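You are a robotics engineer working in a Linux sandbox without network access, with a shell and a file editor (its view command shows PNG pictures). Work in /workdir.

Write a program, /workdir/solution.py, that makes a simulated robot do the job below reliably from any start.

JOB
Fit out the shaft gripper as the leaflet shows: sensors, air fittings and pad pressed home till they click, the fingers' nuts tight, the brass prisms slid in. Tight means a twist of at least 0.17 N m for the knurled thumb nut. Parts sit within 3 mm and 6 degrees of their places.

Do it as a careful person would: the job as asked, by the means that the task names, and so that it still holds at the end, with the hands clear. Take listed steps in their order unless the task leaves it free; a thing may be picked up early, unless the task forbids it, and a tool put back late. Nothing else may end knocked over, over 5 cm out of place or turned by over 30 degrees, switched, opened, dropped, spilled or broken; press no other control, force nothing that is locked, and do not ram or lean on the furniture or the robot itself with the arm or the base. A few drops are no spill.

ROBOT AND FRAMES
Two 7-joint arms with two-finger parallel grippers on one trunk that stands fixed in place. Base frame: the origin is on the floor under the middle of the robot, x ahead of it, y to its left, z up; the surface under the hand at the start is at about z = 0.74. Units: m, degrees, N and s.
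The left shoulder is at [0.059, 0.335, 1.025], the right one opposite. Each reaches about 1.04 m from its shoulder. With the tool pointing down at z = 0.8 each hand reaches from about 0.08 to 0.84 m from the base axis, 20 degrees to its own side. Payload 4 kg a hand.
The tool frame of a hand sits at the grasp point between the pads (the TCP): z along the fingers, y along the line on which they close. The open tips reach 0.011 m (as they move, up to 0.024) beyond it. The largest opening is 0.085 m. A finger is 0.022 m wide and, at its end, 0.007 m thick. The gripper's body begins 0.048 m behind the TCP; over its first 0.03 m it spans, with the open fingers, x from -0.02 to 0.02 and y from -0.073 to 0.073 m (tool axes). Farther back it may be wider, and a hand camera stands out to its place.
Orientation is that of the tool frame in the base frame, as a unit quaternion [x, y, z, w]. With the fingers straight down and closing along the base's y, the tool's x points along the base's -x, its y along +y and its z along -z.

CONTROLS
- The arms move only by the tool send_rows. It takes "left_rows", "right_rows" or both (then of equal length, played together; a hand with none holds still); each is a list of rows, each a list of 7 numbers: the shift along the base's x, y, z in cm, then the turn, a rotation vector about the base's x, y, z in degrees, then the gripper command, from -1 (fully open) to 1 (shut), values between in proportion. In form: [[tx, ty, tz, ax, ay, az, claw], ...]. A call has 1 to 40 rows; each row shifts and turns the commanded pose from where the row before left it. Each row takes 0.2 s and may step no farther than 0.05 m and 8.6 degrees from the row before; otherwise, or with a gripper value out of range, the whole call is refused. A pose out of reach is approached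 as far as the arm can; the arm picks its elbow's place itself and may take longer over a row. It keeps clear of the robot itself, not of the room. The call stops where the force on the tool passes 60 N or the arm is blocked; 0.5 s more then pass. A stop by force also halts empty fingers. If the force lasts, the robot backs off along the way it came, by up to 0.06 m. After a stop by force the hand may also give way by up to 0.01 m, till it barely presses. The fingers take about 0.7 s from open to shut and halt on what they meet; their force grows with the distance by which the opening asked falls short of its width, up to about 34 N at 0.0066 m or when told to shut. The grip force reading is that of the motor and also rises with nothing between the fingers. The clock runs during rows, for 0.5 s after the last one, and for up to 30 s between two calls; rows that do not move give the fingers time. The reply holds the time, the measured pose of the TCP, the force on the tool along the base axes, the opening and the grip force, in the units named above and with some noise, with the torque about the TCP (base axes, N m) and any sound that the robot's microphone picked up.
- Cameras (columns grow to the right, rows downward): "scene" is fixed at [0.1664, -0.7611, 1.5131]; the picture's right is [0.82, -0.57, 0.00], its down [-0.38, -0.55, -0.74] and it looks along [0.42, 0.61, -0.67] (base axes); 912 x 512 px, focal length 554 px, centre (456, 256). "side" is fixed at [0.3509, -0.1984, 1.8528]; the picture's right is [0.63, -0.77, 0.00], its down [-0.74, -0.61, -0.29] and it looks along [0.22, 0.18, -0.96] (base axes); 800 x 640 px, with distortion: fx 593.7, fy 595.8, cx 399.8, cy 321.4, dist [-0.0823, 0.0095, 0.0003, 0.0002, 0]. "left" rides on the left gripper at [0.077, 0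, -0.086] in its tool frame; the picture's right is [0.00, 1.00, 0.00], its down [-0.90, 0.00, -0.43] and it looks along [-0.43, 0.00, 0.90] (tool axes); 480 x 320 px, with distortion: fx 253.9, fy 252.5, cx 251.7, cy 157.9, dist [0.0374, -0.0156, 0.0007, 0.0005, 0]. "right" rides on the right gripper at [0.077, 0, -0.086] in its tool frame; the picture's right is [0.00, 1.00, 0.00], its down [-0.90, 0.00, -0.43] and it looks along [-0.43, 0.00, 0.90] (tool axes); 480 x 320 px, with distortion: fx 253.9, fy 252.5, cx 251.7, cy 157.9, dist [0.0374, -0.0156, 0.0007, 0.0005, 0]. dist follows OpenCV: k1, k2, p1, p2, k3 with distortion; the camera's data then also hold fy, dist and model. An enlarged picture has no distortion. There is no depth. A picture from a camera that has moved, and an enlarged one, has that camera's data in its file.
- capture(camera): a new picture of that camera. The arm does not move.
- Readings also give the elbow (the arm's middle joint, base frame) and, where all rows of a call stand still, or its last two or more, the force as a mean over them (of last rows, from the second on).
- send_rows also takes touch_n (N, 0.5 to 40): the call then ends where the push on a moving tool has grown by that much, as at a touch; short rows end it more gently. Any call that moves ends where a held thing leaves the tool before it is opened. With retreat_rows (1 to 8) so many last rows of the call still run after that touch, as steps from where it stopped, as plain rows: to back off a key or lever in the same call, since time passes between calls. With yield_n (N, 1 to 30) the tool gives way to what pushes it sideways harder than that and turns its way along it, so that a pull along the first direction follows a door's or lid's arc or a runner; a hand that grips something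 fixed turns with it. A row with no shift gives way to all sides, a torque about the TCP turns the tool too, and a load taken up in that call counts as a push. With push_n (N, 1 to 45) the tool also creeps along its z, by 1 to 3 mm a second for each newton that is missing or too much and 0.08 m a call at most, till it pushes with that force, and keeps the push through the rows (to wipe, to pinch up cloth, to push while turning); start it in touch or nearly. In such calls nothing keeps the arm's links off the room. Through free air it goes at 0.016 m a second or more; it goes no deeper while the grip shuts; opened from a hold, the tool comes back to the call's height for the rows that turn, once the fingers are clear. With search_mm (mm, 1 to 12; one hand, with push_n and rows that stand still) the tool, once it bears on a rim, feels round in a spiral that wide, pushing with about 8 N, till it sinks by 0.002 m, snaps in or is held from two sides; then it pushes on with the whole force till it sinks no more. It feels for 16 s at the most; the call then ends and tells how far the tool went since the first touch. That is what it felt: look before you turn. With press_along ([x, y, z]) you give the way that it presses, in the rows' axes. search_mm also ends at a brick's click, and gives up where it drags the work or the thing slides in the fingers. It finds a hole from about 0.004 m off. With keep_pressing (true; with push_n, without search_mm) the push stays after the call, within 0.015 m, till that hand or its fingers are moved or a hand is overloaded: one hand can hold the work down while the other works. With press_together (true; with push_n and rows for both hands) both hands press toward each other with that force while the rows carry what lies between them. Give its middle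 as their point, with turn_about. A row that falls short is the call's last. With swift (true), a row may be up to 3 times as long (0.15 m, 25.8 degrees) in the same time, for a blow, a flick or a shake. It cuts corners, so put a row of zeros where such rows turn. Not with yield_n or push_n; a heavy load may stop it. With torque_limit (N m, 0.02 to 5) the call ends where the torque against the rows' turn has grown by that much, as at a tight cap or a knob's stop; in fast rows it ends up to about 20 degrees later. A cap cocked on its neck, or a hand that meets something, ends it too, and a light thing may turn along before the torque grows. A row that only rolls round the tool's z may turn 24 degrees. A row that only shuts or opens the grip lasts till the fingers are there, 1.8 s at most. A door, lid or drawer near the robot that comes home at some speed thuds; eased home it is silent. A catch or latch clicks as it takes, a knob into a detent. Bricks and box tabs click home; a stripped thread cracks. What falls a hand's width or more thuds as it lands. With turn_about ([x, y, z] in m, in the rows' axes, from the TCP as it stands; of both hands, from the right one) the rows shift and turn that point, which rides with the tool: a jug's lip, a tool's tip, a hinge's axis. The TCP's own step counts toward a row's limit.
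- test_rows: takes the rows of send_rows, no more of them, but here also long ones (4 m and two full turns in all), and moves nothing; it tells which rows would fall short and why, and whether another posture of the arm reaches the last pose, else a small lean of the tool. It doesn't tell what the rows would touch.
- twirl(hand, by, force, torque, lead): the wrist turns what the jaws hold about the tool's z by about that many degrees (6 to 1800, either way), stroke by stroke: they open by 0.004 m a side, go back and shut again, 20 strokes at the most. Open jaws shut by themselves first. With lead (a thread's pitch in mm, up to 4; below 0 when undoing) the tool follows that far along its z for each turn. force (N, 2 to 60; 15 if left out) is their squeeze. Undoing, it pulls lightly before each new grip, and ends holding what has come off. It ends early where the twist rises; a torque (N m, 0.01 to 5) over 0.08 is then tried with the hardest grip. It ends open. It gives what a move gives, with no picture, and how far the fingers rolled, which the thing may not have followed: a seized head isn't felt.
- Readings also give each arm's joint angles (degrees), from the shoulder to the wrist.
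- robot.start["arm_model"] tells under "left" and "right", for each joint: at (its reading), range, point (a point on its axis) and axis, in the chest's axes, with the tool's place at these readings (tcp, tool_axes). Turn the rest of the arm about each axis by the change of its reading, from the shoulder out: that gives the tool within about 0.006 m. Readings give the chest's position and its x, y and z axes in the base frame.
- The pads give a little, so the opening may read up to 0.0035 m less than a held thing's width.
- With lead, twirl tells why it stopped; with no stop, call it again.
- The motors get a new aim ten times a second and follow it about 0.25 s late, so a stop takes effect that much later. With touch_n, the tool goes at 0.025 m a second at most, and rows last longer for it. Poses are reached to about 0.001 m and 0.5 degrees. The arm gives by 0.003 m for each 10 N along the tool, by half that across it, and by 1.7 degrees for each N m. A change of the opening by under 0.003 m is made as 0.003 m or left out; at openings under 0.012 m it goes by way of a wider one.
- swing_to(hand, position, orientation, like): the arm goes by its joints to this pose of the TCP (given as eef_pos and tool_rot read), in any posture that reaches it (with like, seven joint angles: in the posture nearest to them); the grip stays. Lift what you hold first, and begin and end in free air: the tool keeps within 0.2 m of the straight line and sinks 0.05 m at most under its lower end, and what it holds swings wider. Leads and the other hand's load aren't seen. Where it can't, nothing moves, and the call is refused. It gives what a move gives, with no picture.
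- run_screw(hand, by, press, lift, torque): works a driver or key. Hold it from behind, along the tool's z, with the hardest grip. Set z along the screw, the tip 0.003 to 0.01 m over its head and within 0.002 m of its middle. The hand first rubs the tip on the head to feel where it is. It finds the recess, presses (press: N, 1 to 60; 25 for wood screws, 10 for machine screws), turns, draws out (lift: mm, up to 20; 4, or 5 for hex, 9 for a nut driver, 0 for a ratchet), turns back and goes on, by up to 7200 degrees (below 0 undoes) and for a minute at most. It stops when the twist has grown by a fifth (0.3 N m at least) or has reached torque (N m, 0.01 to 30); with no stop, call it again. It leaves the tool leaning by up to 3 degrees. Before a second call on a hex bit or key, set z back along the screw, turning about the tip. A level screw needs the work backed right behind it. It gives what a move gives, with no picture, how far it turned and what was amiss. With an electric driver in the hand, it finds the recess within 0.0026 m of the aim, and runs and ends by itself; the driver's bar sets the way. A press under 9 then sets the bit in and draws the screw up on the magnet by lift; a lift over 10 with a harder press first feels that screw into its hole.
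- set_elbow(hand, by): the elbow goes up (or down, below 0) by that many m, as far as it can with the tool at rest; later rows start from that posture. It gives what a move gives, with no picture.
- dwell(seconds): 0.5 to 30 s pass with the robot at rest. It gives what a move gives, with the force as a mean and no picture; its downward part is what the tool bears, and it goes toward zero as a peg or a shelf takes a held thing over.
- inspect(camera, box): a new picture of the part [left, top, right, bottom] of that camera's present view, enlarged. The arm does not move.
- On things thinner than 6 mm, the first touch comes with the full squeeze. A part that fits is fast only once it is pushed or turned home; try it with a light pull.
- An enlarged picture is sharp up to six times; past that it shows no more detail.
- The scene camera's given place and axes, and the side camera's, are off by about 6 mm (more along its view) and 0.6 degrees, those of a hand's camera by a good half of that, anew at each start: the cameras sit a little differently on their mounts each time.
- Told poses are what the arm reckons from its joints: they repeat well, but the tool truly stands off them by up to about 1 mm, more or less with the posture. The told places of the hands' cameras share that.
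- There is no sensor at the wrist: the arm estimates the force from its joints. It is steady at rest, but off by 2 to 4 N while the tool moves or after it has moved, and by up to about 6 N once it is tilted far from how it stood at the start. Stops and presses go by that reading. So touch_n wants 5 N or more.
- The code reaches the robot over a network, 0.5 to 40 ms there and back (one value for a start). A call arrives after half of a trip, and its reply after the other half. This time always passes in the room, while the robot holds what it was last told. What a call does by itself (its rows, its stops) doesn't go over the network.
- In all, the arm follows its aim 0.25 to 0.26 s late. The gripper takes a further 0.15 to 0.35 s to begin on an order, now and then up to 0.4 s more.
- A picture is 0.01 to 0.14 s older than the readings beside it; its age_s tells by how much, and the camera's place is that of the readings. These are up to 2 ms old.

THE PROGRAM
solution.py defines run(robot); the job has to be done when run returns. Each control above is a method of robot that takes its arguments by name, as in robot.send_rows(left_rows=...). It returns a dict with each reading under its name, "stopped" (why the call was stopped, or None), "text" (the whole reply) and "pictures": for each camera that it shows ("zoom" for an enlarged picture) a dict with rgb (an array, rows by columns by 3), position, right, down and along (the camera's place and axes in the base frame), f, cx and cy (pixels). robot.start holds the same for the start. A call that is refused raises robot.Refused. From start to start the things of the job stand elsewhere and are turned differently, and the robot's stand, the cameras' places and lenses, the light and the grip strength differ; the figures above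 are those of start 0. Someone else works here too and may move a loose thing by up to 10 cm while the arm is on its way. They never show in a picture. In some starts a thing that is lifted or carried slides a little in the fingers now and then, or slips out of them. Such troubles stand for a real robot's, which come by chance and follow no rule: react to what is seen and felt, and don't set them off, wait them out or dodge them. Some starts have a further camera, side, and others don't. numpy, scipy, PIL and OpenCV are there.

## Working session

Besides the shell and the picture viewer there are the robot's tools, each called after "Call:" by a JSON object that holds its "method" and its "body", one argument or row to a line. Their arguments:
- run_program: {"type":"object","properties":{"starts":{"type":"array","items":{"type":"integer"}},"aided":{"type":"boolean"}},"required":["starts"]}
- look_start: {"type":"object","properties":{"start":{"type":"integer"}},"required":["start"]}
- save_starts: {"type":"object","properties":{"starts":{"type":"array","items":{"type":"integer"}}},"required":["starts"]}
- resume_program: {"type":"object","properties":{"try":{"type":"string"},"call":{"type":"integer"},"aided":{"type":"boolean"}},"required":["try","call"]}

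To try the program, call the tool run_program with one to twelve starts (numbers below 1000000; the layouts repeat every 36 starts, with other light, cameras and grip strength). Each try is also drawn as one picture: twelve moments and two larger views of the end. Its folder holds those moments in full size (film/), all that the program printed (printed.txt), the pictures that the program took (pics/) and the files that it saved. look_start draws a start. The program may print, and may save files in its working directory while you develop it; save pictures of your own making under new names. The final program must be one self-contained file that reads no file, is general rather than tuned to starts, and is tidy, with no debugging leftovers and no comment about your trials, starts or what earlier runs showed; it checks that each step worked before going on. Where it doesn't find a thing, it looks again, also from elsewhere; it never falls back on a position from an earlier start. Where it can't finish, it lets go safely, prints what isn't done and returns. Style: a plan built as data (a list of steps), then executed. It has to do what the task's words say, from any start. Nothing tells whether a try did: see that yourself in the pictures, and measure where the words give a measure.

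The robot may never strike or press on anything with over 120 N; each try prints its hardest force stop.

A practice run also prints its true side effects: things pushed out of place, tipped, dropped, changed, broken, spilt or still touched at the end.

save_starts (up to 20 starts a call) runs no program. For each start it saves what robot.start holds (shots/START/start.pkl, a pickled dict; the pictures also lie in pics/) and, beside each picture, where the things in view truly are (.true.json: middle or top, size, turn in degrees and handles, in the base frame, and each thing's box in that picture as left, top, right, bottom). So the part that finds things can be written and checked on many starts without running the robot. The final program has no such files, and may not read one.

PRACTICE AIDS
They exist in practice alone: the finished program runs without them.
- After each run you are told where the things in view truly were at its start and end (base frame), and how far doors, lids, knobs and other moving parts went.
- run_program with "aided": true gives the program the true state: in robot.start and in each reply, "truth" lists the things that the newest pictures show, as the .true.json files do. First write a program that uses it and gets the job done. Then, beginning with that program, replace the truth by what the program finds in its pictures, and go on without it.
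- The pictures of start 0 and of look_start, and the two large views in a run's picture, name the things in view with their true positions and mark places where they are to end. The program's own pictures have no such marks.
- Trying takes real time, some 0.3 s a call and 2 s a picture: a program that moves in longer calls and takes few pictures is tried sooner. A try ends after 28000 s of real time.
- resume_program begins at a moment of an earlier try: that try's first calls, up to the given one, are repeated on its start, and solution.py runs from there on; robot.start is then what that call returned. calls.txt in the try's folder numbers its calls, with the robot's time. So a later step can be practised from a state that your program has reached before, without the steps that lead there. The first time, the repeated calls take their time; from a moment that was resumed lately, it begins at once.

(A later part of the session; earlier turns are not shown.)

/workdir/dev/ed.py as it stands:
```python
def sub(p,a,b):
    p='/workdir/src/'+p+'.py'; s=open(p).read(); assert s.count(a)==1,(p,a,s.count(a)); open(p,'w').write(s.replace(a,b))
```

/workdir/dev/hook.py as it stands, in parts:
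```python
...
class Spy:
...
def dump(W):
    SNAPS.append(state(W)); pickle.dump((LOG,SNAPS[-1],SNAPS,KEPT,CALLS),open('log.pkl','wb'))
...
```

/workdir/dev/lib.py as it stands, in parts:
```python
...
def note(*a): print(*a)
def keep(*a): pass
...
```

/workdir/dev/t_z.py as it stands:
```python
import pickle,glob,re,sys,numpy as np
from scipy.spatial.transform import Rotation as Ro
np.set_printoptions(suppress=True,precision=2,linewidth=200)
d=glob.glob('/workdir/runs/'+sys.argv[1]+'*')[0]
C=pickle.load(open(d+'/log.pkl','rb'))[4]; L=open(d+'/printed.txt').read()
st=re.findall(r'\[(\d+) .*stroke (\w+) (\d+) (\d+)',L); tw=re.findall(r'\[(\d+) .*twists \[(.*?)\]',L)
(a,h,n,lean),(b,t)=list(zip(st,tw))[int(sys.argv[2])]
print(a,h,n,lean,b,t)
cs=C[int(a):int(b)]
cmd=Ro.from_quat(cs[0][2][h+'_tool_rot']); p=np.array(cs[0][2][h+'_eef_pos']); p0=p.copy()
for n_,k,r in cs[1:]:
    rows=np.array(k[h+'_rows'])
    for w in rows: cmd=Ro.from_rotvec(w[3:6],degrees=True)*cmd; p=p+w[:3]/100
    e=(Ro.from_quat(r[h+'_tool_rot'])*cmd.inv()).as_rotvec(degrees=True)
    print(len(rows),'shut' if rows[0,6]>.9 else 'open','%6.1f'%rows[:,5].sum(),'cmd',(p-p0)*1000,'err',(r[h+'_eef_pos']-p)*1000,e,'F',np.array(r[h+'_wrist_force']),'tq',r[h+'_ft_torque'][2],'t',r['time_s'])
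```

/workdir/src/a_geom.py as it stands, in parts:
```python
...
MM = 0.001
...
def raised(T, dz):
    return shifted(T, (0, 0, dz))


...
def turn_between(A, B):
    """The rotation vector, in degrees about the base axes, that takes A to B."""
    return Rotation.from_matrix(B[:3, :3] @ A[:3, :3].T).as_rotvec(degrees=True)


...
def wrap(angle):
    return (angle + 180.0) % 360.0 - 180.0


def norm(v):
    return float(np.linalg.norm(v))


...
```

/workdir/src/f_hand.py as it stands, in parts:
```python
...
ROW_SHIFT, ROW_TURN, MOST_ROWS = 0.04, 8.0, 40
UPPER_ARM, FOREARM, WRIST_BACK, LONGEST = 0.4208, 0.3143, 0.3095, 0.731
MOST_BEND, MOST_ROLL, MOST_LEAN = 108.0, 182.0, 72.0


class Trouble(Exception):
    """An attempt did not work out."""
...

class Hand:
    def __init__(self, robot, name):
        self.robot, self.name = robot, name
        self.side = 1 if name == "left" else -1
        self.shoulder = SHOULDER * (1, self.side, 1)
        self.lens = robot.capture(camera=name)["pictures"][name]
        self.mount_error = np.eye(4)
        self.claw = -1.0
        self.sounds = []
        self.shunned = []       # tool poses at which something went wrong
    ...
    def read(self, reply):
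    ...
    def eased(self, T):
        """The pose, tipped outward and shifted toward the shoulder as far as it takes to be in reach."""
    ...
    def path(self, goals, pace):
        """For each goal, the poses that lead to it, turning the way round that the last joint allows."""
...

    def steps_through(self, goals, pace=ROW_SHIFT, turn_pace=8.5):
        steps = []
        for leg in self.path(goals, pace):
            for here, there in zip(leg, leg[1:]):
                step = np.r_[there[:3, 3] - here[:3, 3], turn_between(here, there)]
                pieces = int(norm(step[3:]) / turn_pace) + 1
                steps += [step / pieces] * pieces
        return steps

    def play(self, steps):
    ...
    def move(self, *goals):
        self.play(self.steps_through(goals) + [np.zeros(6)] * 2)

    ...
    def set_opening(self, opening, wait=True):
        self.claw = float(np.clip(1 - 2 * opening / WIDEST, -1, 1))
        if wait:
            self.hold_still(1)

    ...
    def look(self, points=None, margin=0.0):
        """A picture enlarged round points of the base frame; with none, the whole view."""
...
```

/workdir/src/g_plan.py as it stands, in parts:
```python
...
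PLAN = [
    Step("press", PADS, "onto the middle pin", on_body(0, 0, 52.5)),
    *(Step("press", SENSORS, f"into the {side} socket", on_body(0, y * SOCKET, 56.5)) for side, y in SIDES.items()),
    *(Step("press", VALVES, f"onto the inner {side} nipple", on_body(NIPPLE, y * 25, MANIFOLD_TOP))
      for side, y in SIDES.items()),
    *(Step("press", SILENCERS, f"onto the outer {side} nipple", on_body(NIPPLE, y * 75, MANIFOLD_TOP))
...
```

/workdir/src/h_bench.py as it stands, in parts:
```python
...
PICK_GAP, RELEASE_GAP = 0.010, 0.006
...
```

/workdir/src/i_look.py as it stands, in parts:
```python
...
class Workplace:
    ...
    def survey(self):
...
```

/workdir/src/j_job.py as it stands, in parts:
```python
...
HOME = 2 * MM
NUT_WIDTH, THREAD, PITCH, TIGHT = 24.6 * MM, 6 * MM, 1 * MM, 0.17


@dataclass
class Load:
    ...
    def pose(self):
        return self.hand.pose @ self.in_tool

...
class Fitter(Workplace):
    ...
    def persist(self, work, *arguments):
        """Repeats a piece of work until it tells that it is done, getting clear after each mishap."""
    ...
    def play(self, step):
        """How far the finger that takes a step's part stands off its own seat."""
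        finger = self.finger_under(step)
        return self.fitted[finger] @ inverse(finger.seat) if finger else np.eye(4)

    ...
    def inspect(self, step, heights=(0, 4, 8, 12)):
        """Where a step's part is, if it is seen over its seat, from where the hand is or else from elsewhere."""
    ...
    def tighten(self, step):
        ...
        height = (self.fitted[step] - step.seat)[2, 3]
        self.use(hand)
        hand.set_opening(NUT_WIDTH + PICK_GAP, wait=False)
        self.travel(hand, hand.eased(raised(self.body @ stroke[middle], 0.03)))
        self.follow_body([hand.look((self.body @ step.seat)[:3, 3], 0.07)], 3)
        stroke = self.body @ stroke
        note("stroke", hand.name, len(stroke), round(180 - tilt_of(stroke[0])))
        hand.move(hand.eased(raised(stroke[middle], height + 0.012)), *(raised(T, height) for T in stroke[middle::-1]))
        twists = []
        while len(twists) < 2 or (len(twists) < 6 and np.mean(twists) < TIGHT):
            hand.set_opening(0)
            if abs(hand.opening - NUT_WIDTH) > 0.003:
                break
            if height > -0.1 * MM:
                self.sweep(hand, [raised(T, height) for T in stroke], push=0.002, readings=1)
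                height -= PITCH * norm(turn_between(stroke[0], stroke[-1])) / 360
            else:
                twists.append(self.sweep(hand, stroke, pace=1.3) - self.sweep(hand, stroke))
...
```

```bash
cd /workdir/dev; python t_z.py 022_start59 2 | grep -v '^1 ' | cut -c1-130 | head -64; python t_z.py 022_start53 3 | grep -v '^1 ' | cut -c1-130 | head -50
```

```text
689 left 7 0 892 -0.068 -0.04   0.01   0.152 -0.058  0.018
12 shut  -90.1 cmd [-0.4  -0.25 -2.13] err [0.6  0.45 2.03] [-0.02 -0.26  0.33] F [2.8 1.5 3.5] tq 0.0 t 1118.0
15 open   90.0 cmd [0.5  0.01 0.13] err [-0.2  -0.21 -0.73] [-0.19 -0.24  0.24] F [0.1 1.5 0.6] tq -0.03 t 1122.7
12 shut  -90.2 cmd [-0.3  -0.04 -1.65] err [0.7  0.04 1.05] [-0.15 -0.03  0.06] F [ 3.7 -0.1  1.7] tq 0.02 t 1127.0
15 open   90.3 cmd [-0.1  -0.09  0.07] err [-0.1   0.19  0.03] [-0.14  0.04  0.12] F [0.2 0.5 0.8] tq -0.01 t 1131.7
12 shut  -90.2 cmd [-0.59 -0.63 -2.76] err [0.69 0.73 2.66] [-0.15 -0.22  0.45] F [2.5 1.6 5.6] tq -0.02 t 1135.8
15 open   89.7 cmd [-0.99 -0.98 -3.1 ] err [-0.21  0.28 -0.4 ] [-0.1  -0.01 -0.05] F [ 0.4  0.  -1.5] tq -0.09 t 1141.2
12 shut  -89.7 cmd [-1.19 -1.73 -2.58] err [ 1.79  2.13 -0.52] [-0.01 -0.33  0.43] F [5.  3.5 0.7] tq -0.03 t 1145.6
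15 open   89.8 cmd [-2.09 -2.17 -0.26] err [-0.11  0.67 -0.44] [ 0.18 -0.08  0.09] F [1.7 1.2 1.5] tq 0.01 t 1150.7
12 shut  -89.9 cmd [-2.09 -2.62 -3.19] err [2.69 2.72 2.99] [ 0.03 -0.47  0.35] F [2.  4.6 2.8] tq -0.01 t 1154.8
15 open   90.0 cmd [-2.89 -2.87 -3.93] err [ 0.29  0.67 -0.17] [ 0.04 -0.41  0.33] F [ 1.5  2.6 -0.4] tq 0.13 t 1160.3
12 shut  -90.0 cmd [-3.19 -3.11 -3.51] err [ 3.59  3.01 -0.29] [-0.16 -0.7   0.54] F [ 5.5  4.6 -0.3] tq -0.08 t 1164.4
15 open   89.7 cmd [-3.89 -3.06 -1.09] err [ 1.69  1.36 -0.11] [-0.27 -0.37  0.57] F [4.2 1.7 1.3] tq 0.04 t 1169.5
12 shut  -90.0 cmd [-3.69 -3.71 -4.02] err [4.09 3.91 3.32] [-0.21 -0.84  0.99] F [4.5 4.4 4. ] tq -0.05 t 1173.8
15 open   89.5 cmd [-4.39 -4.05 -4.86] err [1.79 2.15 0.06] [ 0.07 -0.51  0.34] F [ 5.3  2.1 -0.9] tq -0.18 t 1178.9
12 shut  -89.6 cmd [-4.48 -4.3  -4.24] err [ 4.68  4.5  -0.36] [-0.01 -0.65  0.98] F [ 8.7  4.  -0.3] tq 0.1 t 1183.2
15 open   89.5 cmd [-4.98 -4.65 -1.52] err [2.48 2.15 0.42] [ 0.2  -0.53  0.39] F [4.5 2.7 0.4] tq 0.04 t 1188.3
12 shut  -89.8 cmd [-4.88 -4.99 -4.75] err [5.28 4.69 3.85] [ 0.11 -0.83  0.7 ] F [7.2 6.  4.7] tq 0.09 t 1192.5
15 open   90.2 cmd [-5.48 -4.84 -5.99] err [2.88 2.54 0.59] [ 0.02 -0.3   0.33] F [4.5 1.7 0.6] tq -0.11 t 1197.6
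12 shut  -90.0 cmd [-5.18 -5.49 -4.97] err [ 5.48  5.49 -0.33] [-0.11 -0.7   0.94] F [ 8.9  5.6 -1.3] tq 0.09 t 1201.9
15 open   89.8 cmd [-5.78 -5.63 -2.05] err [3.38 3.23 0.45] [-0.1  -0.78  0.61] F [5.2 2.5 0.2] tq -0.11 t 1207.0
12 shut  -89.8 cmd [-5.78 -5.78 -5.48] err [5.98 5.28 4.08] [ 0.08 -1.    0.67] F [5.5 5.3 5.5] tq 0.06 t 1211.3
15 open   89.9 cmd [-6.28 -5.43 -6.72] err [3.58 2.53 0.62] [ 0.31 -0.62  0.34] F [6.2 2.1 0.2] tq 0.02 t 1216.8
12 shut  -90.0 cmd [-6.48 -5.07 -5.7 ] err [ 5.88  4.17 -0.2 ] [-0.01 -0.63  0.55] F [12.1  3.4 -0.1] tq -0.05 t 1221.1
15 open   90.0 cmd [-6.18 -4.32 -2.58] err [2.78 3.02 0.58] [ 0.11 -0.25  0.32] F [4.6 2.4 1.9] tq -0.05 t 1226.2
12 shut  -90.1 cmd [-4.97 -5.47 -5.71] err [5.47 5.87 3.61] [ 0.17 -1.07  1.15] F [7.3 6.7 3.6] tq 0.04 t 1230.5
15 open   89.7 cmd [-5.77 -6.01 -6.65] err [3.57 2.71 0.55] [ 0.14 -0.49  0.42] F [5.7 2.  0. ] tq 0.03 t 1235.6
12 shut  -89.1 cmd [-6.17 -5.56 -6.43] err [5.17 4.46 0.63] [ 0.   -0.85  0.73] F [9.5 4.9 1.8] tq 0.04 t 1239.9
15 open   89.5 cmd [-5.47 -4.61 -3.91] err [2.57 2.41 0.21] [ 0.4  -0.43  0.29] F [5.1 1.8 0.4] tq 0.11 t 1245.0
12 shut  -90.0 cmd [-5.07 -4.95 -6.04] err [4.77 4.75 2.44] [-0.07 -0.75  0.76] F [5.9 5.  3.2] tq 0.11 t 1249.1
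15 open   90.0 cmd [-5.07 -4.9  -5.98] err [ 2.27  2.5  -0.02] [ 0.33 -0.36  0.28] F [ 4.8  2.1 -0.4] tq -0.12 t 1254.8
12 shut  -90.0 cmd [-4.87 -5.25 -6.56] err [4.87 4.95 1.16] [ 0.11 -0.63  0.74] F [6.1 5.2 0. ] tq 0.09 t 1258.9
15 open   90.0 cmd [-5.17 -5.09 -4.94] err [ 2.47  2.49 -0.66] [ 0.18 -0.54  0.47] F [ 4.2  2.  -0.1] tq 0.01 t 1264.5
12 shut  -89.5 cmd [-4.97 -4.94 -5.77] err [4.67 4.34 0.47] [-0.24 -0.69  0.83] F [7.5 3.  1. ] tq 0.09 t 1268.6
15 open   89.4 cmd [-4.96 -4.39 -4.61] err [ 1.66  2.79 -0.69] [ 0.1  -0.43  0.24] F [4.6 1.  0.5] tq -0.01 t 1273.7
12 shut  -89.8 cmd [-4.16 -4.93 -5.89] err [4.46 5.03 0.79] [-0.09 -0.81  0.81] F [5.  5.8 0.1] tq 0.15 t 1277.8
15 open   89.8 cmd [-4.76 -5.18 -5.17] err [2.16 2.28 0.17] [ 0.36 -0.52  0.44] F [ 3.9  2.6 -0.2] tq 0.09 t 1282.9
12 shut  -89.5 cmd [-4.86 -4.73 -7.2 ] err [3.96 3.83 2.3 ] [ 0.08 -0.81  0.75] F [5.5 5.  2.5] tq 0.0 t 1287.0
15 open   89.7 cmd [-4.36 -3.97 -6.84] err [ 1.16  1.87 -0.16] [ 0.16 -0.53  0.27] F [ 2.6  2.4 -0.3] tq -0.09 t 1292.5
12 shut  -89.9 cmd [-3.76 -4.42 -7.12] err [3.46 4.12 0.42] [-0.17 -0.59  0.48] F [6.2 4.9 0.9] tq 0.0 t 1296.5
15 open   90.1 cmd [-3.76 -4.27 -5.2 ] err [1.16 2.07 0.2 ] [-0.01 -0.32  0.15] F [ 2.8  2.8 -0.3] tq -0.04 t 1301.7
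12 shut  -90.0 cmd [-3.56 -4.11 -7.64] err [3.06 3.51 2.94] [-0.18 -0.73  0.72] F [4.4 4.2 4.6] tq 0.01 t 1305.8
15 open   89.8 cmd [-3.36 -3.56 -7.97] err [ 0.26  1.46 -0.03] [ 0.06 -0.27  0.24] F [1.6 1.8 0.3] tq -0.01 t 1310.9
12 shut  -89.7 cmd [-2.96 -3.51 -7.45] err [ 2.66  3.11 -0.45] [-0.21 -0.25  0.46] F [5.1 5.9 0.4] tq -0.09 t 1315.0
15 open   90.0 cmd [-2.85 -3.25 -4.83] err [ 0.35  0.95 -0.07] [-0.11 -0.18  0.01] F [0.5 0.7 1.9] tq -0.05 t 1320.1
12 shut  -89.8 cmd [-2.75 -3.   -8.17] err [2.25 2.4  3.67] [-0.14 -0.33  0.18] F [2.7 2.4 5.5] tq 0.06 t 1324.5
15 open   90.0 cmd [-2.55 -2.55 -9.2 ] err [ 0.65  0.65 -0.2 ] [-0.04 -0.22  0.1 ] F [0.4 1.1 0.3] tq -0.07 t 1329.6
12 shut  -90.1 cmd [-2.25 -2.39 -8.08] err [ 1.85  1.99 -0.82] [-0.18 -0.19  0.17] F [ 3.3  1.5 -0.8] tq -0.05 t 1333.7
15 open   90.1 cmd [-0.55 -0.64 -5.96] err [ 0.65  0.64 -0.34] [-0.21 -0.05 -0.02] F [1.3 0.4 0.1] tq 0.01 t 1338.4
12 shut  -89.9 cmd [-0.55 -0.39 -7.8 ] err [ 0.05 -0.01  1.2 ] [-0.2   0.19 -0.06] F [-0.9 -1.6  3.7] tq -0.01 t 1342.5
15 open   90.0 cmd [-0.85 -1.13 -6.13] err [0.55 0.43 0.23] [-0.02 -0.39 -0.04] F [0.5 0.6 0.7] tq -0.05 t 1347.2
12 shut  -15.0 cmd [-1.05 -0.88 -6.26] err [0.95 0.48 0.26] [-0.23 -0.15  0.  ] F [-0.4  1.2  0. ] tq -0.06 t 1351.3
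12 shut  -15.0 cmd [-1.05 -0.88 -6.26] err [0.95 0.48 0.26] [-0.28  0.08  0.05] F [1.4 0.9 0.4] tq -0.08 t 1354.2
12 shut  -15.0 cmd [-1.05 -0.88 -6.26] err [0.95 0.48 0.26] [-0.27  0.15  0.1 ] F [1.4 0.  0.2] tq 0.06 t 1357.2
12 shut  -15.0 cmd [-1.05 -0.88 -6.26] err [0.95 0.48 0.26] [-0.17  0.13  0.31] F [ 1.7 -0.3  2. ] tq -0.13 t 1360.1
12 shut  -15.0 cmd [-1.05 -0.88 -6.26] err [0.95 0.48 0.26] [-0.14  0.18  0.26] F [2.1 0.6 0.6] tq -0.08 t 1363.1
12 shut  -15.0 cmd [-1.05 -0.88 -6.26] err [0.85 0.48 0.16] [-0.2   0.18  0.29] F [1.7 0.2 1.5] tq -0.05 t 1366.0
15 open   89.7 cmd [-1.15 -0.63 -6.19] err [-0.05  0.63  0.29] [-0.08 -0.24  0.05] F [ 1.5  0.8 -0.6] tq 0.05 t 1371.0
2 open  -14.8 cmd [-0.24 -0.77 -6.33] err [0.44 0.57 0.33] [-0.16 -0.47  0.09] F [1.7 0.6 0. ] tq 0.06 t 1372.0
2 open  -15.0 cmd [-0.24 -0.77 -6.33] err [ 0.54  0.97 -0.07] [-0.03 -0.15 -0.11] F [1.  0.6 1.2] tq 0.01 t 1372.9
2 open  -15.0 cmd [-0.24 -0.77 -6.33] err [0.44 0.77 0.33] [-0.07 -0.12  0.19] F [0.8 0.8 0.3] tq -0.01 t 1374.0
2 open  -15.0 cmd [-0.24 -0.77 -6.33] err [0.44 0.87 0.23] [-0.18 -0.14 -0.02] F [2.3 0.8 1.5] tq -0.02 t 1375.0
2 open  -15.0 cmd [-0.24 -0.77 -6.33] err [0.54 0.77 0.43] [-0.3  -0.14  0.1 ] F [1.9 0.6 1.2] tq 0.01 t 1375.9
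2 open  -15.0 cmd [-0.24 -0.77 -6.33] err [ 0.54  0.47 -0.17] [-0.08  0.27  0.02] F [1.7 0.8 0.5] tq 0.02 t 1376.9
1048 left 7 0 1251  0.037 -0.052 -0.007  0.043  0.015  0.008
12 shut  -90.0 cmd [ 0.18 -0.25 -1.95] err [1.22 0.35 1.65] [ 0.11 -0.26  0.17] F [-0.2  1.1  5.1] tq -0.03 t 1962.3
15 open   89.8 cmd [-0.25 -0.51  0.49] err [ 0.95  0.01 -0.49] [0.24 0.36 0.13] F [ 0.7 -0.7  0.2] tq -0.01 t 1967.0
12 shut  -90.0 cmd [-0.87 -0.26 -1.61] err [ 2.07 -0.04  1.21] [ 0.17 -0.19 -0.06] F [ 2.3 -0.3  4.7] tq -0.05 t 1971.2
15 open   90.2 cmd [-0.3   0.18  0.48] err [0.7  0.02 0.02] [0.15 0.06 0.31] F [ 0.9 -1.6  1.5] tq 0.0 t 1976.3
12 shut  -90.4 cmd [-0.42 -0.07 -2.47] err [1.82 0.27 2.57] [ 0.04 -0.41  0.37] F [ 0.7 -0.9  5.1] tq -0.12 t 1980.6
15 open   90.1 cmd [-1.65 -0.33 -2.92] err [ 0.15  0.13 -0.98] [ 0.12 -0.13  0.23] F [ 0.  -0.6  1.9] tq 0.03 t 1986.8
12 shut  -90.1 cmd [-1.07 -1.18 -1.33] err [ 2.77  1.68 -3.27] [ 0.21 -0.27  0.24] F [ 4.   0.3 -0.5] tq -0.01 t 1991.0
15 open   90.2 cmd [-2.8  -1.93  1.57] err [ 0.7   0.03 -0.37] [0.18 0.   0.15] F [ 1.8 -1.5  2.1] tq -0.12 t 1996.8
12 shut  -90.1 cmd [-2.42 -2.19 -2.89] err [3.82 2.29 4.19] [ 0.11 -0.47  0.57] F [3.8 0.4 6.6] tq -0.01 t 2000.9
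15 open   89.7 cmd [-3.64 -2.44 -5.14] err [ 0.64  0.44 -0.46] [ 0.08 -0.23  0.17] F [1.8 0.5 1. ] tq -0.01 t 2006.0
12 shut  -89.9 cmd [-2.67 -3.   -3.55] err [ 4.37  3.3  -1.55] [ 0.3  -0.42  0.74] F [5.5 4.7 1.3] tq -0.01 t 2010.1
15 open   89.7 cmd [-4.19 -3.45  0.35] err [ 2.29  0.95 -0.05] [ 0.28 -0.02  0.24] F [3.8 1.2 1.5] tq -0.04 t 2015.6
12 shut  -89.9 cmd [-3.92 -3.51 -4.  ] err [5.12 3.61 4.5 ] [ 0.24 -0.74  0.66] F [1.7 5.2 7.6] tq -0.05 t 2019.7
15 open   89.8 cmd [-4.94 -3.76 -5.96] err [2.84 1.26 0.36] [ 0.14 -0.    0.37] F [ 2.5 -0.2  1. ] tq -0.03 t 2024.8
12 shut  -89.6 cmd [-4.77 -3.72 -4.26] err [ 5.67  3.52 -1.34] [ 0.21 -0.64  0.68] F [ 8.2 -0.4 -3.2] tq -0.04 t 2029.1
15 open   89.7 cmd [-5.39 -3.57 -0.37] err [ 2.79  1.57 -0.23] [0.08 0.07 0.4 ] F [ 3.4 -1.   1. ] tq -0.06 t 2034.2
12 shut  -90.0 cmd [-4.62 -3.92 -4.12] err [5.92 3.92 4.02] [ 0.3  -0.95  0.96] F [5.1 3.3 5.4] tq 0.04 t 2038.3
15 open   89.6 cmd [-5.74 -4.18 -5.87] err [ 3.14  1.48 -0.43] [ 0.19 -0.01  0.57] F [ 2.2 -0.2  0.6] tq -0.04 t 2043.9
12 shut  -89.6 cmd [-5.66 -4.23 -4.58] err [ 6.56  4.03 -1.42] [ 0.2  -0.78  0.84] F [8.  2.5 2. ] tq -0.02 t 2048.0
15 open   89.8 cmd [-6.39 -4.19 -0.78] err [ 3.69  1.89 -0.02] [ 0.19 -0.39  0.35] F [2.8 0.  1.5] tq -0.13 t 2053.6
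12 shut  -89.8 cmd [-5.61 -4.64 -4.84] err [6.41 4.74 4.04] [ 0.25 -0.85  1.02] F [5.7 3.6 5.1] tq -0.08 t 2057.6
15 open   89.5 cmd [-6.24 -4.9  -6.59] err [ 3.54  2.3  -0.41] [-0.01 -0.01  0.62] F [4.3 1.8 2.2] tq -0.06 t 2063.0
12 shut  -89.6 cmd [-5.76 -4.75 -4.8 ] err [ 6.66  4.35 -2.  ] [ 0.3  -0.75  0.68] F [ 8.9  2.  -0.8] tq 0.03 t 2067.1
15 open   89.9 cmd [-6.49 -4.5  -0.6 ] err [ 3.79  2.   -0.1 ] [ 0.12 -0.31  0.55] F [4.  1.4 0.9] tq 0.0 t 2072.2
12 shut  -89.9 cmd [-6.01 -4.46 -5.15] err [6.81 4.16 4.65] [ 0.25 -0.89  0.81] F [4.7 2.7 6.3] tq -0.1 t 2076.3
15 open   89.7 cmd [-6.64 -4.31 -7.61] err [ 3.34  1.51 -0.19] [ 0.38 -0.25  0.32] F [4.2 1.5 2.6] tq 0.0 t 2081.4
12 shut  -90.0 cmd [-5.96 -4.77 -5.41] err [ 7.06  4.67 -2.09] [ 0.3  -0.68  0.73] F [ 8.2  2.  -0.6] tq -0.04 t 2085.5
15 open   90.1 cmd [-6.88 -4.82 -1.22] err [4.18 2.12 0.22] [ 0.04 -0.39  0.45] F [4.2 1.3 2.4] tq -0.09 t 2090.6
12 shut  -89.7 cmd [-6.51 -4.68 -6.07] err [6.91 4.48 5.27] [ 0.21 -1.01  0.97] F [ 5.7  5.1 10.1] tq -0.01 t 2094.7
15 open   89.5 cmd [-6.73 -4.63 -8.62] err [ 3.83  1.83 -0.38] [ 0.41 -0.29  0.58] F [5.  1.9 1.7] tq -0.06 t 2099.8
12 shut  -89.6 cmd [-6.06 -4.58 -5.83] err [ 6.96  4.38 -2.57] [ 0.14 -0.61  0.99] F [ 9.   3.2 -2.5] tq -0.01 t 2104.1
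15 open   89.6 cmd [-6.78 -4.64 -1.13] err [ 4.28  1.84 -0.07] [ 0.14 -0.04  0.45] F [5.4 2.5 1.4] tq -0.03 t 2109.5
12 shut  -89.3 cmd [-5.81 -4.49 -6.19] err [6.31 4.09 4.79] [ 0.04 -0.87  0.86] F [6.7 1.5 6.5] tq 0.01 t 2113.5
15 open   89.5 cmd [-6.03 -4.25 -8.74] err [ 3.33  1.55 -0.46] [ 0.04 -0.12  0.33] F [ 4.4 -0.9  1.9] tq -0.13 t 2118.6
12 shut  -89.9 cmd [-5.66 -4.1  -6.25] err [ 5.96  3.7  -2.55] [ 0.28 -0.59  0.79] F [ 7.4 -0.8 -3.8] tq -0.1 t 2122.9
15 open   89.9 cmd [-5.88 -3.76 -1.65] err [ 3.08  1.56 -0.55] [ 0.19 -0.17  0.5 ] F [4.7 0.6 1. ] tq -0.12 t 2128.0
12 shut  -89.5 cmd [-5.01 -3.81 -6.5 ] err [5.41 3.41 4.5 ] [ 0.17 -0.88  0.81] F [3.  3.1 6. ] tq 0.05 t 2132.1
15 open   89.5 cmd [-5.33 -3.56 -9.06] err [ 2.03  1.26 -0.54] [ 0.01 -0.18  0.53] F [ 2.  -0.4  1. ] tq 0.04 t 2137.2
12 shut  -89.6 cmd [-3.95 -4.02 -6.76] err [ 5.25  4.32 -2.44] [ 0.33 -0.46  0.69] F [6.8 4.  1.9] tq -0.12 t 2141.5
15 open   89.7 cmd [-4.98 -4.47 -2.17] err [ 2.28  1.57 -0.63] [ 0.07 -0.01  0.45] F [2.6 0.2 1.7] tq -0.04 t 2146.6
12 shut  -89.7 cmd [-4.3  -3.93 -7.02] err [4.3  3.23 4.62] [-0.16 -0.81  0.86] F [3.3 3.8 7.4] tq 0.02 t 2150.9
15 open   89.6 cmd [-4.13 -3.38 -9.57] err [ 1.53  0.78 -1.23] [ 0.33 -0.1   0.22] F [3.1 0.8 0.9] tq 0.0 t 2155.9
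12 shut  -89.5 cmd [-3.55 -3.04 -6.68] err [ 4.05  2.94 -3.42] [ 0.18 -0.42  0.74] F [ 6.8  3.  -3.3] tq -0.07 t 2160.0
15 open   89.7 cmd [-3.88 -2.99 -1.78] err [ 1.48 -0.01 -1.12] [-0.03  0.21  0.24] F [ 1.1  1.6 -0.3] tq -0.06 t 2165.1
12 shut  -89.8 cmd [-3.5  -2.25 -7.14] err [3.7  1.45 4.74] [ 0.15 -0.58  0.66] F [3.1 2.6 8.4] tq -0.05 t 2169.2
15 open   89.8 cmd [ -3.43  -1.5  -10.29] err [ 0.53 -0.9  -1.41] [0.21 0.17 0.16] F [ 0.  -1.7  1.2] tq 0.04 t 2174.6
12 shut  -89.6 cmd [-2.25 -1.45 -7.2 ] err [ 2.85  1.15 -3.8 ] [ 0.15 -0.19  0.43] F [ 4.8  0.6 -2.3] tq -0.02 t 2178.7
15 open   89.8 cmd [-2.77 -1.21 -2.  ] err [ 0.67 -0.69 -0.8 ] [-0.05 -0.13  0.04] F [-0.1 -1.2  1.6] tq 0.01 t 2183.8
12 shut  -89.7 cmd [-1.8  -1.06 -7.15] err [2.3  0.66 3.95] [ 0.13 -0.31  0.46] F [2.2 1.7 8.2] tq -0.01 t 2188.1
```

```bash
cd /workdir; grep -h "twists" runs/022*/printed.txt | cut -d' ' -f4- | paste -sd' ' | fold -w 200; cat dev/ed.py; cat dev/t9.py; cat dev/L
```

```text
twists [0.137 0.19  0.29 ] twists [0.232 0.13 ] twists [0.208 0.228] twists [0.142 0.237] twists [0.093 0.217 0.138 0.2   0.237] twists [0.272 0.215] twists [0.238 0.235] twists [ 0.037 -0.052 -0.007 
 0.043  0.015  0.008] twists [0.017 0.065 0.033 0.177 0.108 0.222] twists [0.162 0.165 0.143 0.215] twists [0.132 0.193 0.197] twists [0.182 0.168] twists [0.22  0.213] twists [0.192 0.197] twists [0.
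235 0.415] twists [0.367 0.26 ] twists [0.215 0.283] twists [0.358 0.375] twists [0.277 0.268] twists [0.19 0.23] twists [0.23  0.185] twists [0.162 0.335] twists [0.232 0.163] twists [0.22 0.17] twis
ts [0.298 0.277] twists [0.222 0.21 ] twists [0.202 0.288] twists [0.253 0.192] twists [0.143 0.292] twists [0.162 0.212] twists [0.133 0.263] twists [0.215 0.23 ] twists [-0.068 -0.04   0.01   0.152 
-0.058  0.018] twists [0.037 0.177 0.137 0.185 0.25  0.207] twists [0.105 0.208 0.148 0.218 0.168 0.15 ] twists [0.127 0.185 0.17  0.103 0.132 0.147] twists [0.177 0.125 0.213] twists [0.237 0.157] tw
ists [0.21  0.252] twists [0.217 0.15 ] twists [0.183 0.083 0.262] twists [0.202 0.178] twists [0.235 0.228] twists [0.16  0.265] twists [0.162 0.237] twists [0.21 0.22]
def sub(p,a,b):
    p='/workdir/src/'+p+'.py'; s=open(p).read(); assert s.count(a)==1,(p,a,s.count(a)); open(p,'w').write(s.replace(a,b))
def experiment(self,step):
    hand, stroke = plan_stroke(self.hands, self.body @ step.seat, self.room(but=step)); middle=len(stroke)//2
    c=(self.body@step.seat)[:3,3]
    hand.move(hand.eased(raised(stroke[middle], 0.012)), *stroke[middle::-1])
    def yaw():
        hand.look(c,.05); return min([x for x in CALLS[-1][2]['truth'] if 'nut' in x['name']],key=lambda x:norm(x['centre']-c))['yaw']
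    y0=yaw()
    def rep(*a): note('EXP',*a,'adv',round(wrap(y0-yaw()),1))
    def go(name,st,pace=1.3):
        hand.move(st[0]); hand.set_opening(0); g=CALLS[-1][2][hand.name+'_gripper_force']; t=self.sweep(hand,st,pace=pace); rep(name,g,round(t-base,2))
    base=np.mean([self.sweep(hand,stroke) for _ in range(3)])
    for _ in range(2): go('slow',stroke)
    go('fast',stroke,8.5)
    for tq in (.25,.6):
        hand.move(stroke[middle])
        r=hand.read(hand.robot.twirl(hand=hand.name,by=120,force=40,torque=tq,lead=1)); note('EXP',r['text'][:260].replace('\n',' | ')); hand.set_opening(.031); hand.move(stroke[middle],stroke[0]); rep('twirl',tq)
    for dz in (.004,-.004,-.008): go(f'dz{dz}',[raised(T,dz) for T in stroke])
    hand.move(stroke[0])
    for off in ((0,.0015,0),(0,-.0015,0)):
        hand.set_opening(0); st=[stroke[0]]+[T@pose(off) for T in stroke]; t=self.sweep(hand,st,pace=1.3); rep('side',off,round(t-base,2))
    hand.move(*stroke); hand.set_opening(0); hand.move(*stroke[::-1]); rep('back')
    out=[]
    for k in range(2):
        for leg in np.array_split(hand.steps_through(stroke[1:],turn_pace=1),14):
            t=[]
            for part in np.array_split(leg,3): hand.play(part); t.append(hand.torque[2]-base)
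            out.append(f'{wrap(y0-yaw()):.0f}:{np.mean(t):.2f}')
        hand.set_opening(.031); hand.move(*stroke[::-1]); hand.set_opening(0)
    note('EXP',*out[:14]); note('EXP',*out[14:])
    hand.set_opening(.031); hand.move(raised(hand.pose,.04))
def run(robot):
    W=Fitter(Spy(robot))
    try:
        W.survey(); dump(W)
        for i in (9,13):
            ok=W.persist(W.advance,PLAN[i]); dump(W)
        experiment(W,PLAN[13])
    except Exception: traceback.print_exc(file=sys.stdout)
    dump(W); print(' '*3000)
ATTEMPTS=2
#!/bin/bash
python /workdir/dev/lg.py "$1*" 'TROUBLE(?!.*slipped)|STOPPED|FAILED|ALLDONE|FOUND(?! .4, 4, 1, 2, 2, 4, 2)|GIVE|MAKE|UNCOVER|STUDY|SEARCH.*False|pushed|crack|Error|STEPDONE.*(left \[.+\]|missing [1-9])'"$2" | sed 's/stopped in row//; s/; the commanded.*//'
```

```bash
cd /workdir; grep -h "EXP\|twists" runs/023*/printed.txt | cut -d' ' -f4- | cut -c1-330; ls runs/023_start53
```

```text
twists [0.225 0.155]
EXP slow 28.0 0.14 adv 2.0
EXP slow 27.9 0.17 adv 4.0
EXP fast 28.0 0.16 adv 5.0
EXP time_s: 574.2 | left_eef_pos: [0.4395, 0.5195, 1.0701] | left_tool_rot: [0.866, -0.5, -0.001, -0.003] | left_wrist_force: [-1.0, -0.8, 1.5] | left_mean force: [-0.98, -0.74, 1.52] | left_ft_torque: [0.02, -0.27, -0.04] | left_opening: 0.0308 | left_gripper_force: 0.1 | left_j
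EXP twirl 0.25 adv 5.0
EXP time_s: 589.1 | left_eef_pos: [0.4395, 0.5195, 1.0701] | left_tool_rot: [0.866, -0.5, -0.001, -0.003] | left_wrist_force: [-0.5, -0.8, 1.2] | left_mean force: [-0.54, -0.82, 1.13] | left_ft_torque: [0.07, -0.21, -0.01] | left_opening: 0.0308 | left_gripper_force: 0.1 | left_j
EXP twirl 0.6 adv 5.0
EXP dz0.004 27.9 0.11 adv 7.0
EXP dz-0.004 27.5 0.18 adv 8.0
EXP dz-0.008 27.7 0.12 adv 10.0
EXP side (0, 0.0015, 0) 0.16 adv 11.0
EXP side (0, -0.0015, 0) 0.14 adv 12.0
EXP back adv 11.0
EXP 11:0.10 11:0.13 11:0.27 11:0.13 11:0.10 12:0.12 12:0.11 12:0.04 12:0.15 12:0.20 12:0.10 12:0.07 12:0.02 13:0.13
EXP 13:0.16 13:0.17 13:0.24 13:0.14 13:0.12 13:0.23 13:0.22 13:0.04 14:0.16 14:0.17 14:0.10 14:0.01 14:0.07 14:0.19
twists [0.298 0.337]
EXP slow 40.5 0.32 adv 3.0
EXP slow 40.6 0.3 adv 6.0
EXP fast 40.7 0.26 adv 6.0
EXP time_s: 555.2 | left_eef_pos: [0.4395, 0.5196, 1.0698] | left_tool_rot: [0.867, -0.498, -0.001, -0.003] | left_wrist_force: [1.2, -1.2, 0.9] | left_mean force: [1.1, -1.22, 0.85] | left_ft_torque: [0.13, 0.13, 0.1] | left_opening: 0.0262 | left_gripper_force: 0.0 | left_joint
EXP twirl 0.25 adv 6.0
EXP time_s: 570.7 | left_eef_pos: [0.4395, 0.5197, 1.0698] | left_tool_rot: [0.867, -0.498, -0.001, -0.003] | left_wrist_force: [1.2, -0.9, 0.9] | left_mean force: [1.16, -0.87, 0.9] | left_ft_torque: [0.1, 0.15, 0.14] | left_opening: 0.0262 | left_gripper_force: 0.0 | left_joint
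EXP twirl 0.6 adv 7.0
EXP dz0.004 40.9 0.31 adv 9.0
EXP dz-0.004 40.9 0.37 adv 11.0
EXP dz-0.008 41.0 0.29 adv 12.0
EXP side (0, 0.0015, 0) 0.34 adv 14.0
EXP side (0, -0.0015, 0) 0.34 adv 15.0
EXP back adv 15.0
EXP 15:0.36 15:0.28 15:0.08 15:0.22 16:0.34 16:0.22 16:0.29 16:0.45 16:0.25 16:0.12 16:0.14 17:0.09 17:0.13 17:0.20
EXP 17:0.43 17:0.26 17:0.19 18:0.39 18:0.25 18:0.24 18:0.26 18:0.53 19:0.47 19:0.35 19:0.37 19:0.28 19:0.29 19:0.19
twists [0.357 0.135]
EXP slow 37.0 0.22 adv 2.0
EXP slow 37.1 0.18 adv 4.0
EXP fast 36.8 0.17 adv 5.0
EXP time_s: 551.9 | left_eef_pos: [0.5944, 0.1624, 0.8465] | left_tool_rot: [-0.663, 0.749, 0.001, 0.0] | left_wrist_force: [1.7, 1.0, -0.1] | left_mean force: [1.73, 0.97, -0.16] | left_ft_torque: [-0.15, 0.18, -0.04] | left_opening: 0.0364 | left_gripper_force: 0.1 | left_joint
EXP twirl 0.25 adv 5.0
EXP time_s: 566.6 | left_eef_pos: [0.5947, 0.1634, 0.8482] | left_tool_rot: [0.257, 0.966, -0.002, 0.001] | left_wrist_force: [1.7, 4.2, 1.6] | left_mean force: [1.68, 3.87, 1.54] | left_ft_torque: [-0.12, 0.04, -0.03] | left_opening: 0.0372 | left_gripper_force: 0.1 | left_joint
EXP twirl 0.6 adv 5.0
EXP dz0.004 37.1 0.15 adv 7.0
EXP dz-0.004 36.4 0.15 adv 8.0
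EXP dz-0.008 36.5 0.27 adv 9.0
EXP side (0, 0.0015, 0) 0.2 adv 11.0
EXP side (0, -0.0015, 0) 0.14 adv 12.0
EXP back adv 11.0
EXP 11:0.18 11:0.28 12:0.34 12:0.30 12:0.23 12:0.29 12:0.32 12:0.22 12:0.20 12:0.25 13:0.25 13:0.16 13:0.19 13:0.27
EXP 13:0.19 13:0.21 13:0.29 13:0.30 13:0.14 13:0.16 14:0.30 14:0.23 14:0.24 14:0.39 14:0.22 14:0.23 14:0.15 14:0.19
calls.txt
film
film.png
log.pkl
pics
printed.txt
solution.py
```

```bash
cd /workdir; python - <<'E'
import pickle,glob
for d in sorted(glob.glob('runs/023*')):
    C=pickle.load(open(d+'/log.pkl','rb'))[4]
    for i,(n,k,r) in enumerate(C):
        if n=='twirl': print(d,i,k,{a:b for a,b in r.items() if not a.startswith(('left_','right_','chest','truth'))})
    t=[r['truth'] for n,k,r in C if r.get('truth')][-1]
    print([x for x in t if 'nut' in x['name']][:1])
E
grep -n "stroke" runs/023*/printed.txt
```

```text
runs/023_start53 317 {'hand': 'right', 'by': 120, 'force': 40, 'torque': 0.25, 'lead': 1} {'stopped': 'the twist at the wrist rose to the torque asked for', 'time_s': 574.2, 'fingers rolled': 2.0, 'strokes': 2}
runs/023_start53 322 {'hand': 'right', 'by': 120, 'force': 40, 'torque': 0.6, 'lead': 1} {'stopped': None, 'time_s': 589.1, 'fingers rolled': 120.0, 'strokes': 2}
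[{'name': 'knurled thumb nut', 'centre': [0.5, 0.246, 0.752], 'size': [0.025, 0.025, 0.024], 'yaw': 34.0, 'tilt': 0, 'foot_top_z': [0.74, 0.764]}]
runs/023_start55 311 {'hand': 'right', 'by': 120, 'force': 40, 'torque': 0.25, 'lead': 1} {'stopped': 'the twist at the wrist rose to the torque asked for', 'time_s': 555.2, 'fingers rolled': 0.0, 'strokes': 2}
runs/023_start55 316 {'hand': 'right', 'by': 120, 'force': 40, 'torque': 0.6, 'lead': 1} {'stopped': None, 'time_s': 570.7, 'fingers rolled': 120.0, 'strokes': 2}
[{'name': 'knurled thumb nut', 'centre': [0.731, -0.031, 0.752], 'size': [0.025, 0.025, 0.024], 'yaw': -174.0, 'tilt': 0, 'foot_top_z': [0.74, 0.764]}]
runs/023_start59 326 {'hand': 'left', 'by': 120, 'force': 40, 'torque': 0.25, 'lead': 1} {'stopped': 'the twist at the wrist rose to the torque asked for', 'time_s': 551.9, 'fingers rolled': 2.0, 'strokes': 2}
runs/023_start59 331 {'hand': 'left', 'by': 120, 'force': 40, 'torque': 0.6, 'lead': 1} {'stopped': None, 'time_s': 566.6, 'fingers rolled': 120.0, 'strokes': 2}
[{'name': 'knurled thumb nut', 'centre': [0.595, 0.163, 0.824], 'size': [0.025, 0.025, 0.024], 'yaw': 176.0, 'tilt': 0, 'foot_top_z': [0.812, 0.836]}]
runs/023_start53/printed.txt:77:[119 159s p72] stroke right 7 0
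runs/023_start55/printed.txt:76:[113 142s p68] stroke right 7 0
runs/023_start59/printed.txt:92:[128 139s p81] stroke left 7 0
```

```bash
cd /workdir/dev; python - <<'E'
from ed import sub
sub('f_hand','''class Hand:
    def __init__''','''def steps_along(poses, turn_pace=8.5):
    """The shifts (m) and turns (degrees) that lead from each pose to the next."""
    steps = []
    for here, there in zip(poses, poses[1:]):
        step = np.r_[there[:3, 3] - here[:3, 3], turn_between(here, there)]
        pieces = int(norm(step[3:]) / turn_pace) + 1
        steps += [step / pieces] * pieces
    return steps


class Hand:
    def __init__''')
sub('f_hand','''    def steps_through(self, goals, pace=ROW_SHIFT, turn_pace=8.5):
        steps = []
        for leg in self.path(goals, pace):
            for here, there in zip(leg, leg[1:]):
                step = np.r_[there[:3, 3] - here[:3, 3], turn_between(here, there)]
                pieces = int(norm(step[3:]) / turn_pace) + 1
                steps += [step / pieces] * pieces
        return steps
''','''    def steps_through(self, goals, pace=ROW_SHIFT):
        return [step for leg in self.path(goals, pace) for step in steps_along(leg)]
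''')
sub('f_hand','''MOST_BEND, MOST_ROLL, MOST_LEAN = 108.0, 182.0, 72.0
''','''MOST_BEND, MOST_ROLL, MOST_LEAN = 108.0, 182.0, 72.0
GIVE = 1.7      # degrees for each N m
''')
s=open('/workdir/src/j_job.py').read()
a=s.index('        twists = []\n'); b=s.index('def run(robot)')
s=s[:a]+'''        twist = self.turn_nut(hand, stroke, height)
        hand.set_opening(NUT_WIDTH + RELEASE_GAP)
        hand.move(*stroke[:middle + 1], *(hand.eased(raised(stroke[middle], up)) for up in (0.015, 0.035)))
        _, height = self.inspect(step, (0, 3, 6))
        self.fitted[step] = raised(step.seat, np.clip(height, 0, THREAD))
        if height > HOME or twist < TIGHT:
            raise Trouble("the nut is not tight")
        print(f"The nut {step.place} took a twist of {twist:.2f} N m.")

    def turn_nut(self, hand, stroke, height):
        """Turns a nut briskly down from a height, then slowly on until it resists; tells the twist that it took."""
        lead, twists = PITCH * norm(turn_between(stroke[0], stroke[-1])) / 360, []
        while len(twists) < READINGS or (len(twists) < 3 * READINGS and np.mean(twists[-READINGS:]) < TIGHT):
            hand.set_opening(0)
            if abs(hand.opening - NUT_WIDTH) > 0.003:
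                return 0.0
            if height > -0.1 * MM:
                self.brisk_stroke(hand, stroke, lead)
                height -= lead
            else:
                twists += list(self.slow_stroke(hand, stroke) - self.slow_stroke(hand, stroke))
        note("twists", np.mean(np.reshape(twists, (-1, len(stroke) - 1)), axis=1))
        return np.mean(twists[-READINGS:])

    @staticmethod
    def brisk_stroke(hand, stroke, lead):
        """Turns the hand through a stroke, bearing down lightly, opens it and goes back, ending lower by lead."""
        forth = [stroke[0], *(raised(T, -0.0015) for T in stroke[1:])]
        hand.play(steps_along(forth))
        hand.set_opening(NUT_WIDTH + RELEASE_GAP)
        hand.play(steps_along([forth[-1], *(raised(T, -lead) for T in stroke[-2::-1])]))

    @staticmethod
    def slow_stroke(hand, stroke):
        """Turns the hand through a stroke, opens it and goes back.

        Tells the torques against the turn on the way, each the mean of the reading and of what the arm's give shows.
        """
        torques = []
        for here, there in zip(stroke, stroke[1:]):
            hand.play(steps_along([here, there], turn_pace=1.3))
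            torques.append((hand.torque[2] + turn_between(there, hand.pose)[2] / GIVE) / 2)
        hand.set_opening(NUT_WIDTH + RELEASE_GAP)
        hand.play(steps_along(stroke[::-1]))
        return np.array(torques)


'''+s[b:]
s=s.replace('''NUT_WIDTH, THREAD, PITCH, TIGHT = 24.6 * MM, 6 * MM, 1 * MM, 0.17
''','''NUT_WIDTH, THREAD, PITCH, TIGHT = 24.6 * MM, 6 * MM, 1 * MM, 0.17
READINGS = 18   # of the twist, to be averaged
''')
open('/workdir/src/j_job.py','w').write(s)
E
cat > t10.py <<'E'
DATA=[]
def turn_nut(self,hand,stroke,height):
    c=np.mean([T[:3,3] for T in stroke],axis=0)
    def nut():
        hand.look(c,.05); x=min([x for x in CALLS[-1][2]['truth'] if 'nut' in x['name']],key=lambda x:norm(x['centre']-c)); return x['yaw'],x['centre'][2]
    def fine(name,shut,pace=1.3,n=24,watch=False):
        if shut: hand.set_opening(0)
        g=CALLS[-1][2][hand.name+'_gripper_force']
        R=stroke[0].copy(); out=[]
        for leg in np.array_split(steps_along(stroke,pace),n):
            hand.play(leg)
            for s in leg: R=pose(rotvec=s[3:])@R
            out.append((hand.torque[2],turn_between(R,hand.pose)[2]/GIVE,nut()[0] if watch else 0))
        hand.set_opening(NUT_WIDTH+RELEASE_GAP); hand.play(steps_along(stroke[::-1])); out=np.array(out)
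        note('EXP',name,g,out[1:,:2].mean(0),out[1:,:2].std(0),nut(),*([out[:,2]] if watch else [])); keep('fine',name,out)
    lead=PITCH*norm(turn_between(stroke[0],stroke[-1]))/360
    log=[nut()]
    while height>2.4*MM:
        hand.set_opening(0); self.brisk_stroke(hand,stroke,lead); height-=lead; log.append(nut())
    note('EXP',*[f'{a:.0f}/{(b-.824)*1000:.0f}' for a,b in log])
    for _ in range(2): fine('open',0); fine('free',1); hand.play([np.r_[0,0,-lead,0,0,0]]); height-=lead
    fine('open fast',0,8.5,6); fine('open fast',0,8.5,6)
    while height>.8*MM:
        hand.set_opening(0); self.brisk_stroke(hand,stroke,lead); height-=lead
    for _ in range(8):
        y=nut()[0]; fine('seat',1,watch=True,n=12)
        if abs(wrap(y-nut()[0]))<60: break
        hand.play([np.r_[0,0,-lead,0,0,0]])
    for _ in range(3): fine('tight',1); fine('open',0)
    fine('tight fast',1,8.5,6); fine('tight fast',1,8.5,6)
    fine('tight crawl',1,.4); fine('open crawl',0,.4)
    hand.move(*stroke[:4])
    for tq in (.2,.25,.3,.35,.4):
        r=hand.read(hand.robot.twirl(hand=hand.name,by=60,force=40,torque=tq,lead=1)); note('EXP twirl',tq,r['stopped'],r['fingers rolled'],r['strokes'],nut()); hand.set_opening(.031); hand.move(stroke[3])
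    hand.move(*stroke[3::-1])
    return 1
Fitter.turn_nut=turn_nut
def run(robot):
    W=Fitter(Spy(robot))
    try:
        W.survey(); dump(W)
        for i in (9,13):
            ok=W.persist(W.advance,PLAN[i]); dump(W)
    except Exception: traceback.print_exc(file=sys.stdout)
    dump(W); print(' '*3000)
ATTEMPTS=3
E
cd ..; python build.py t10
```

```text
2127 lines
```

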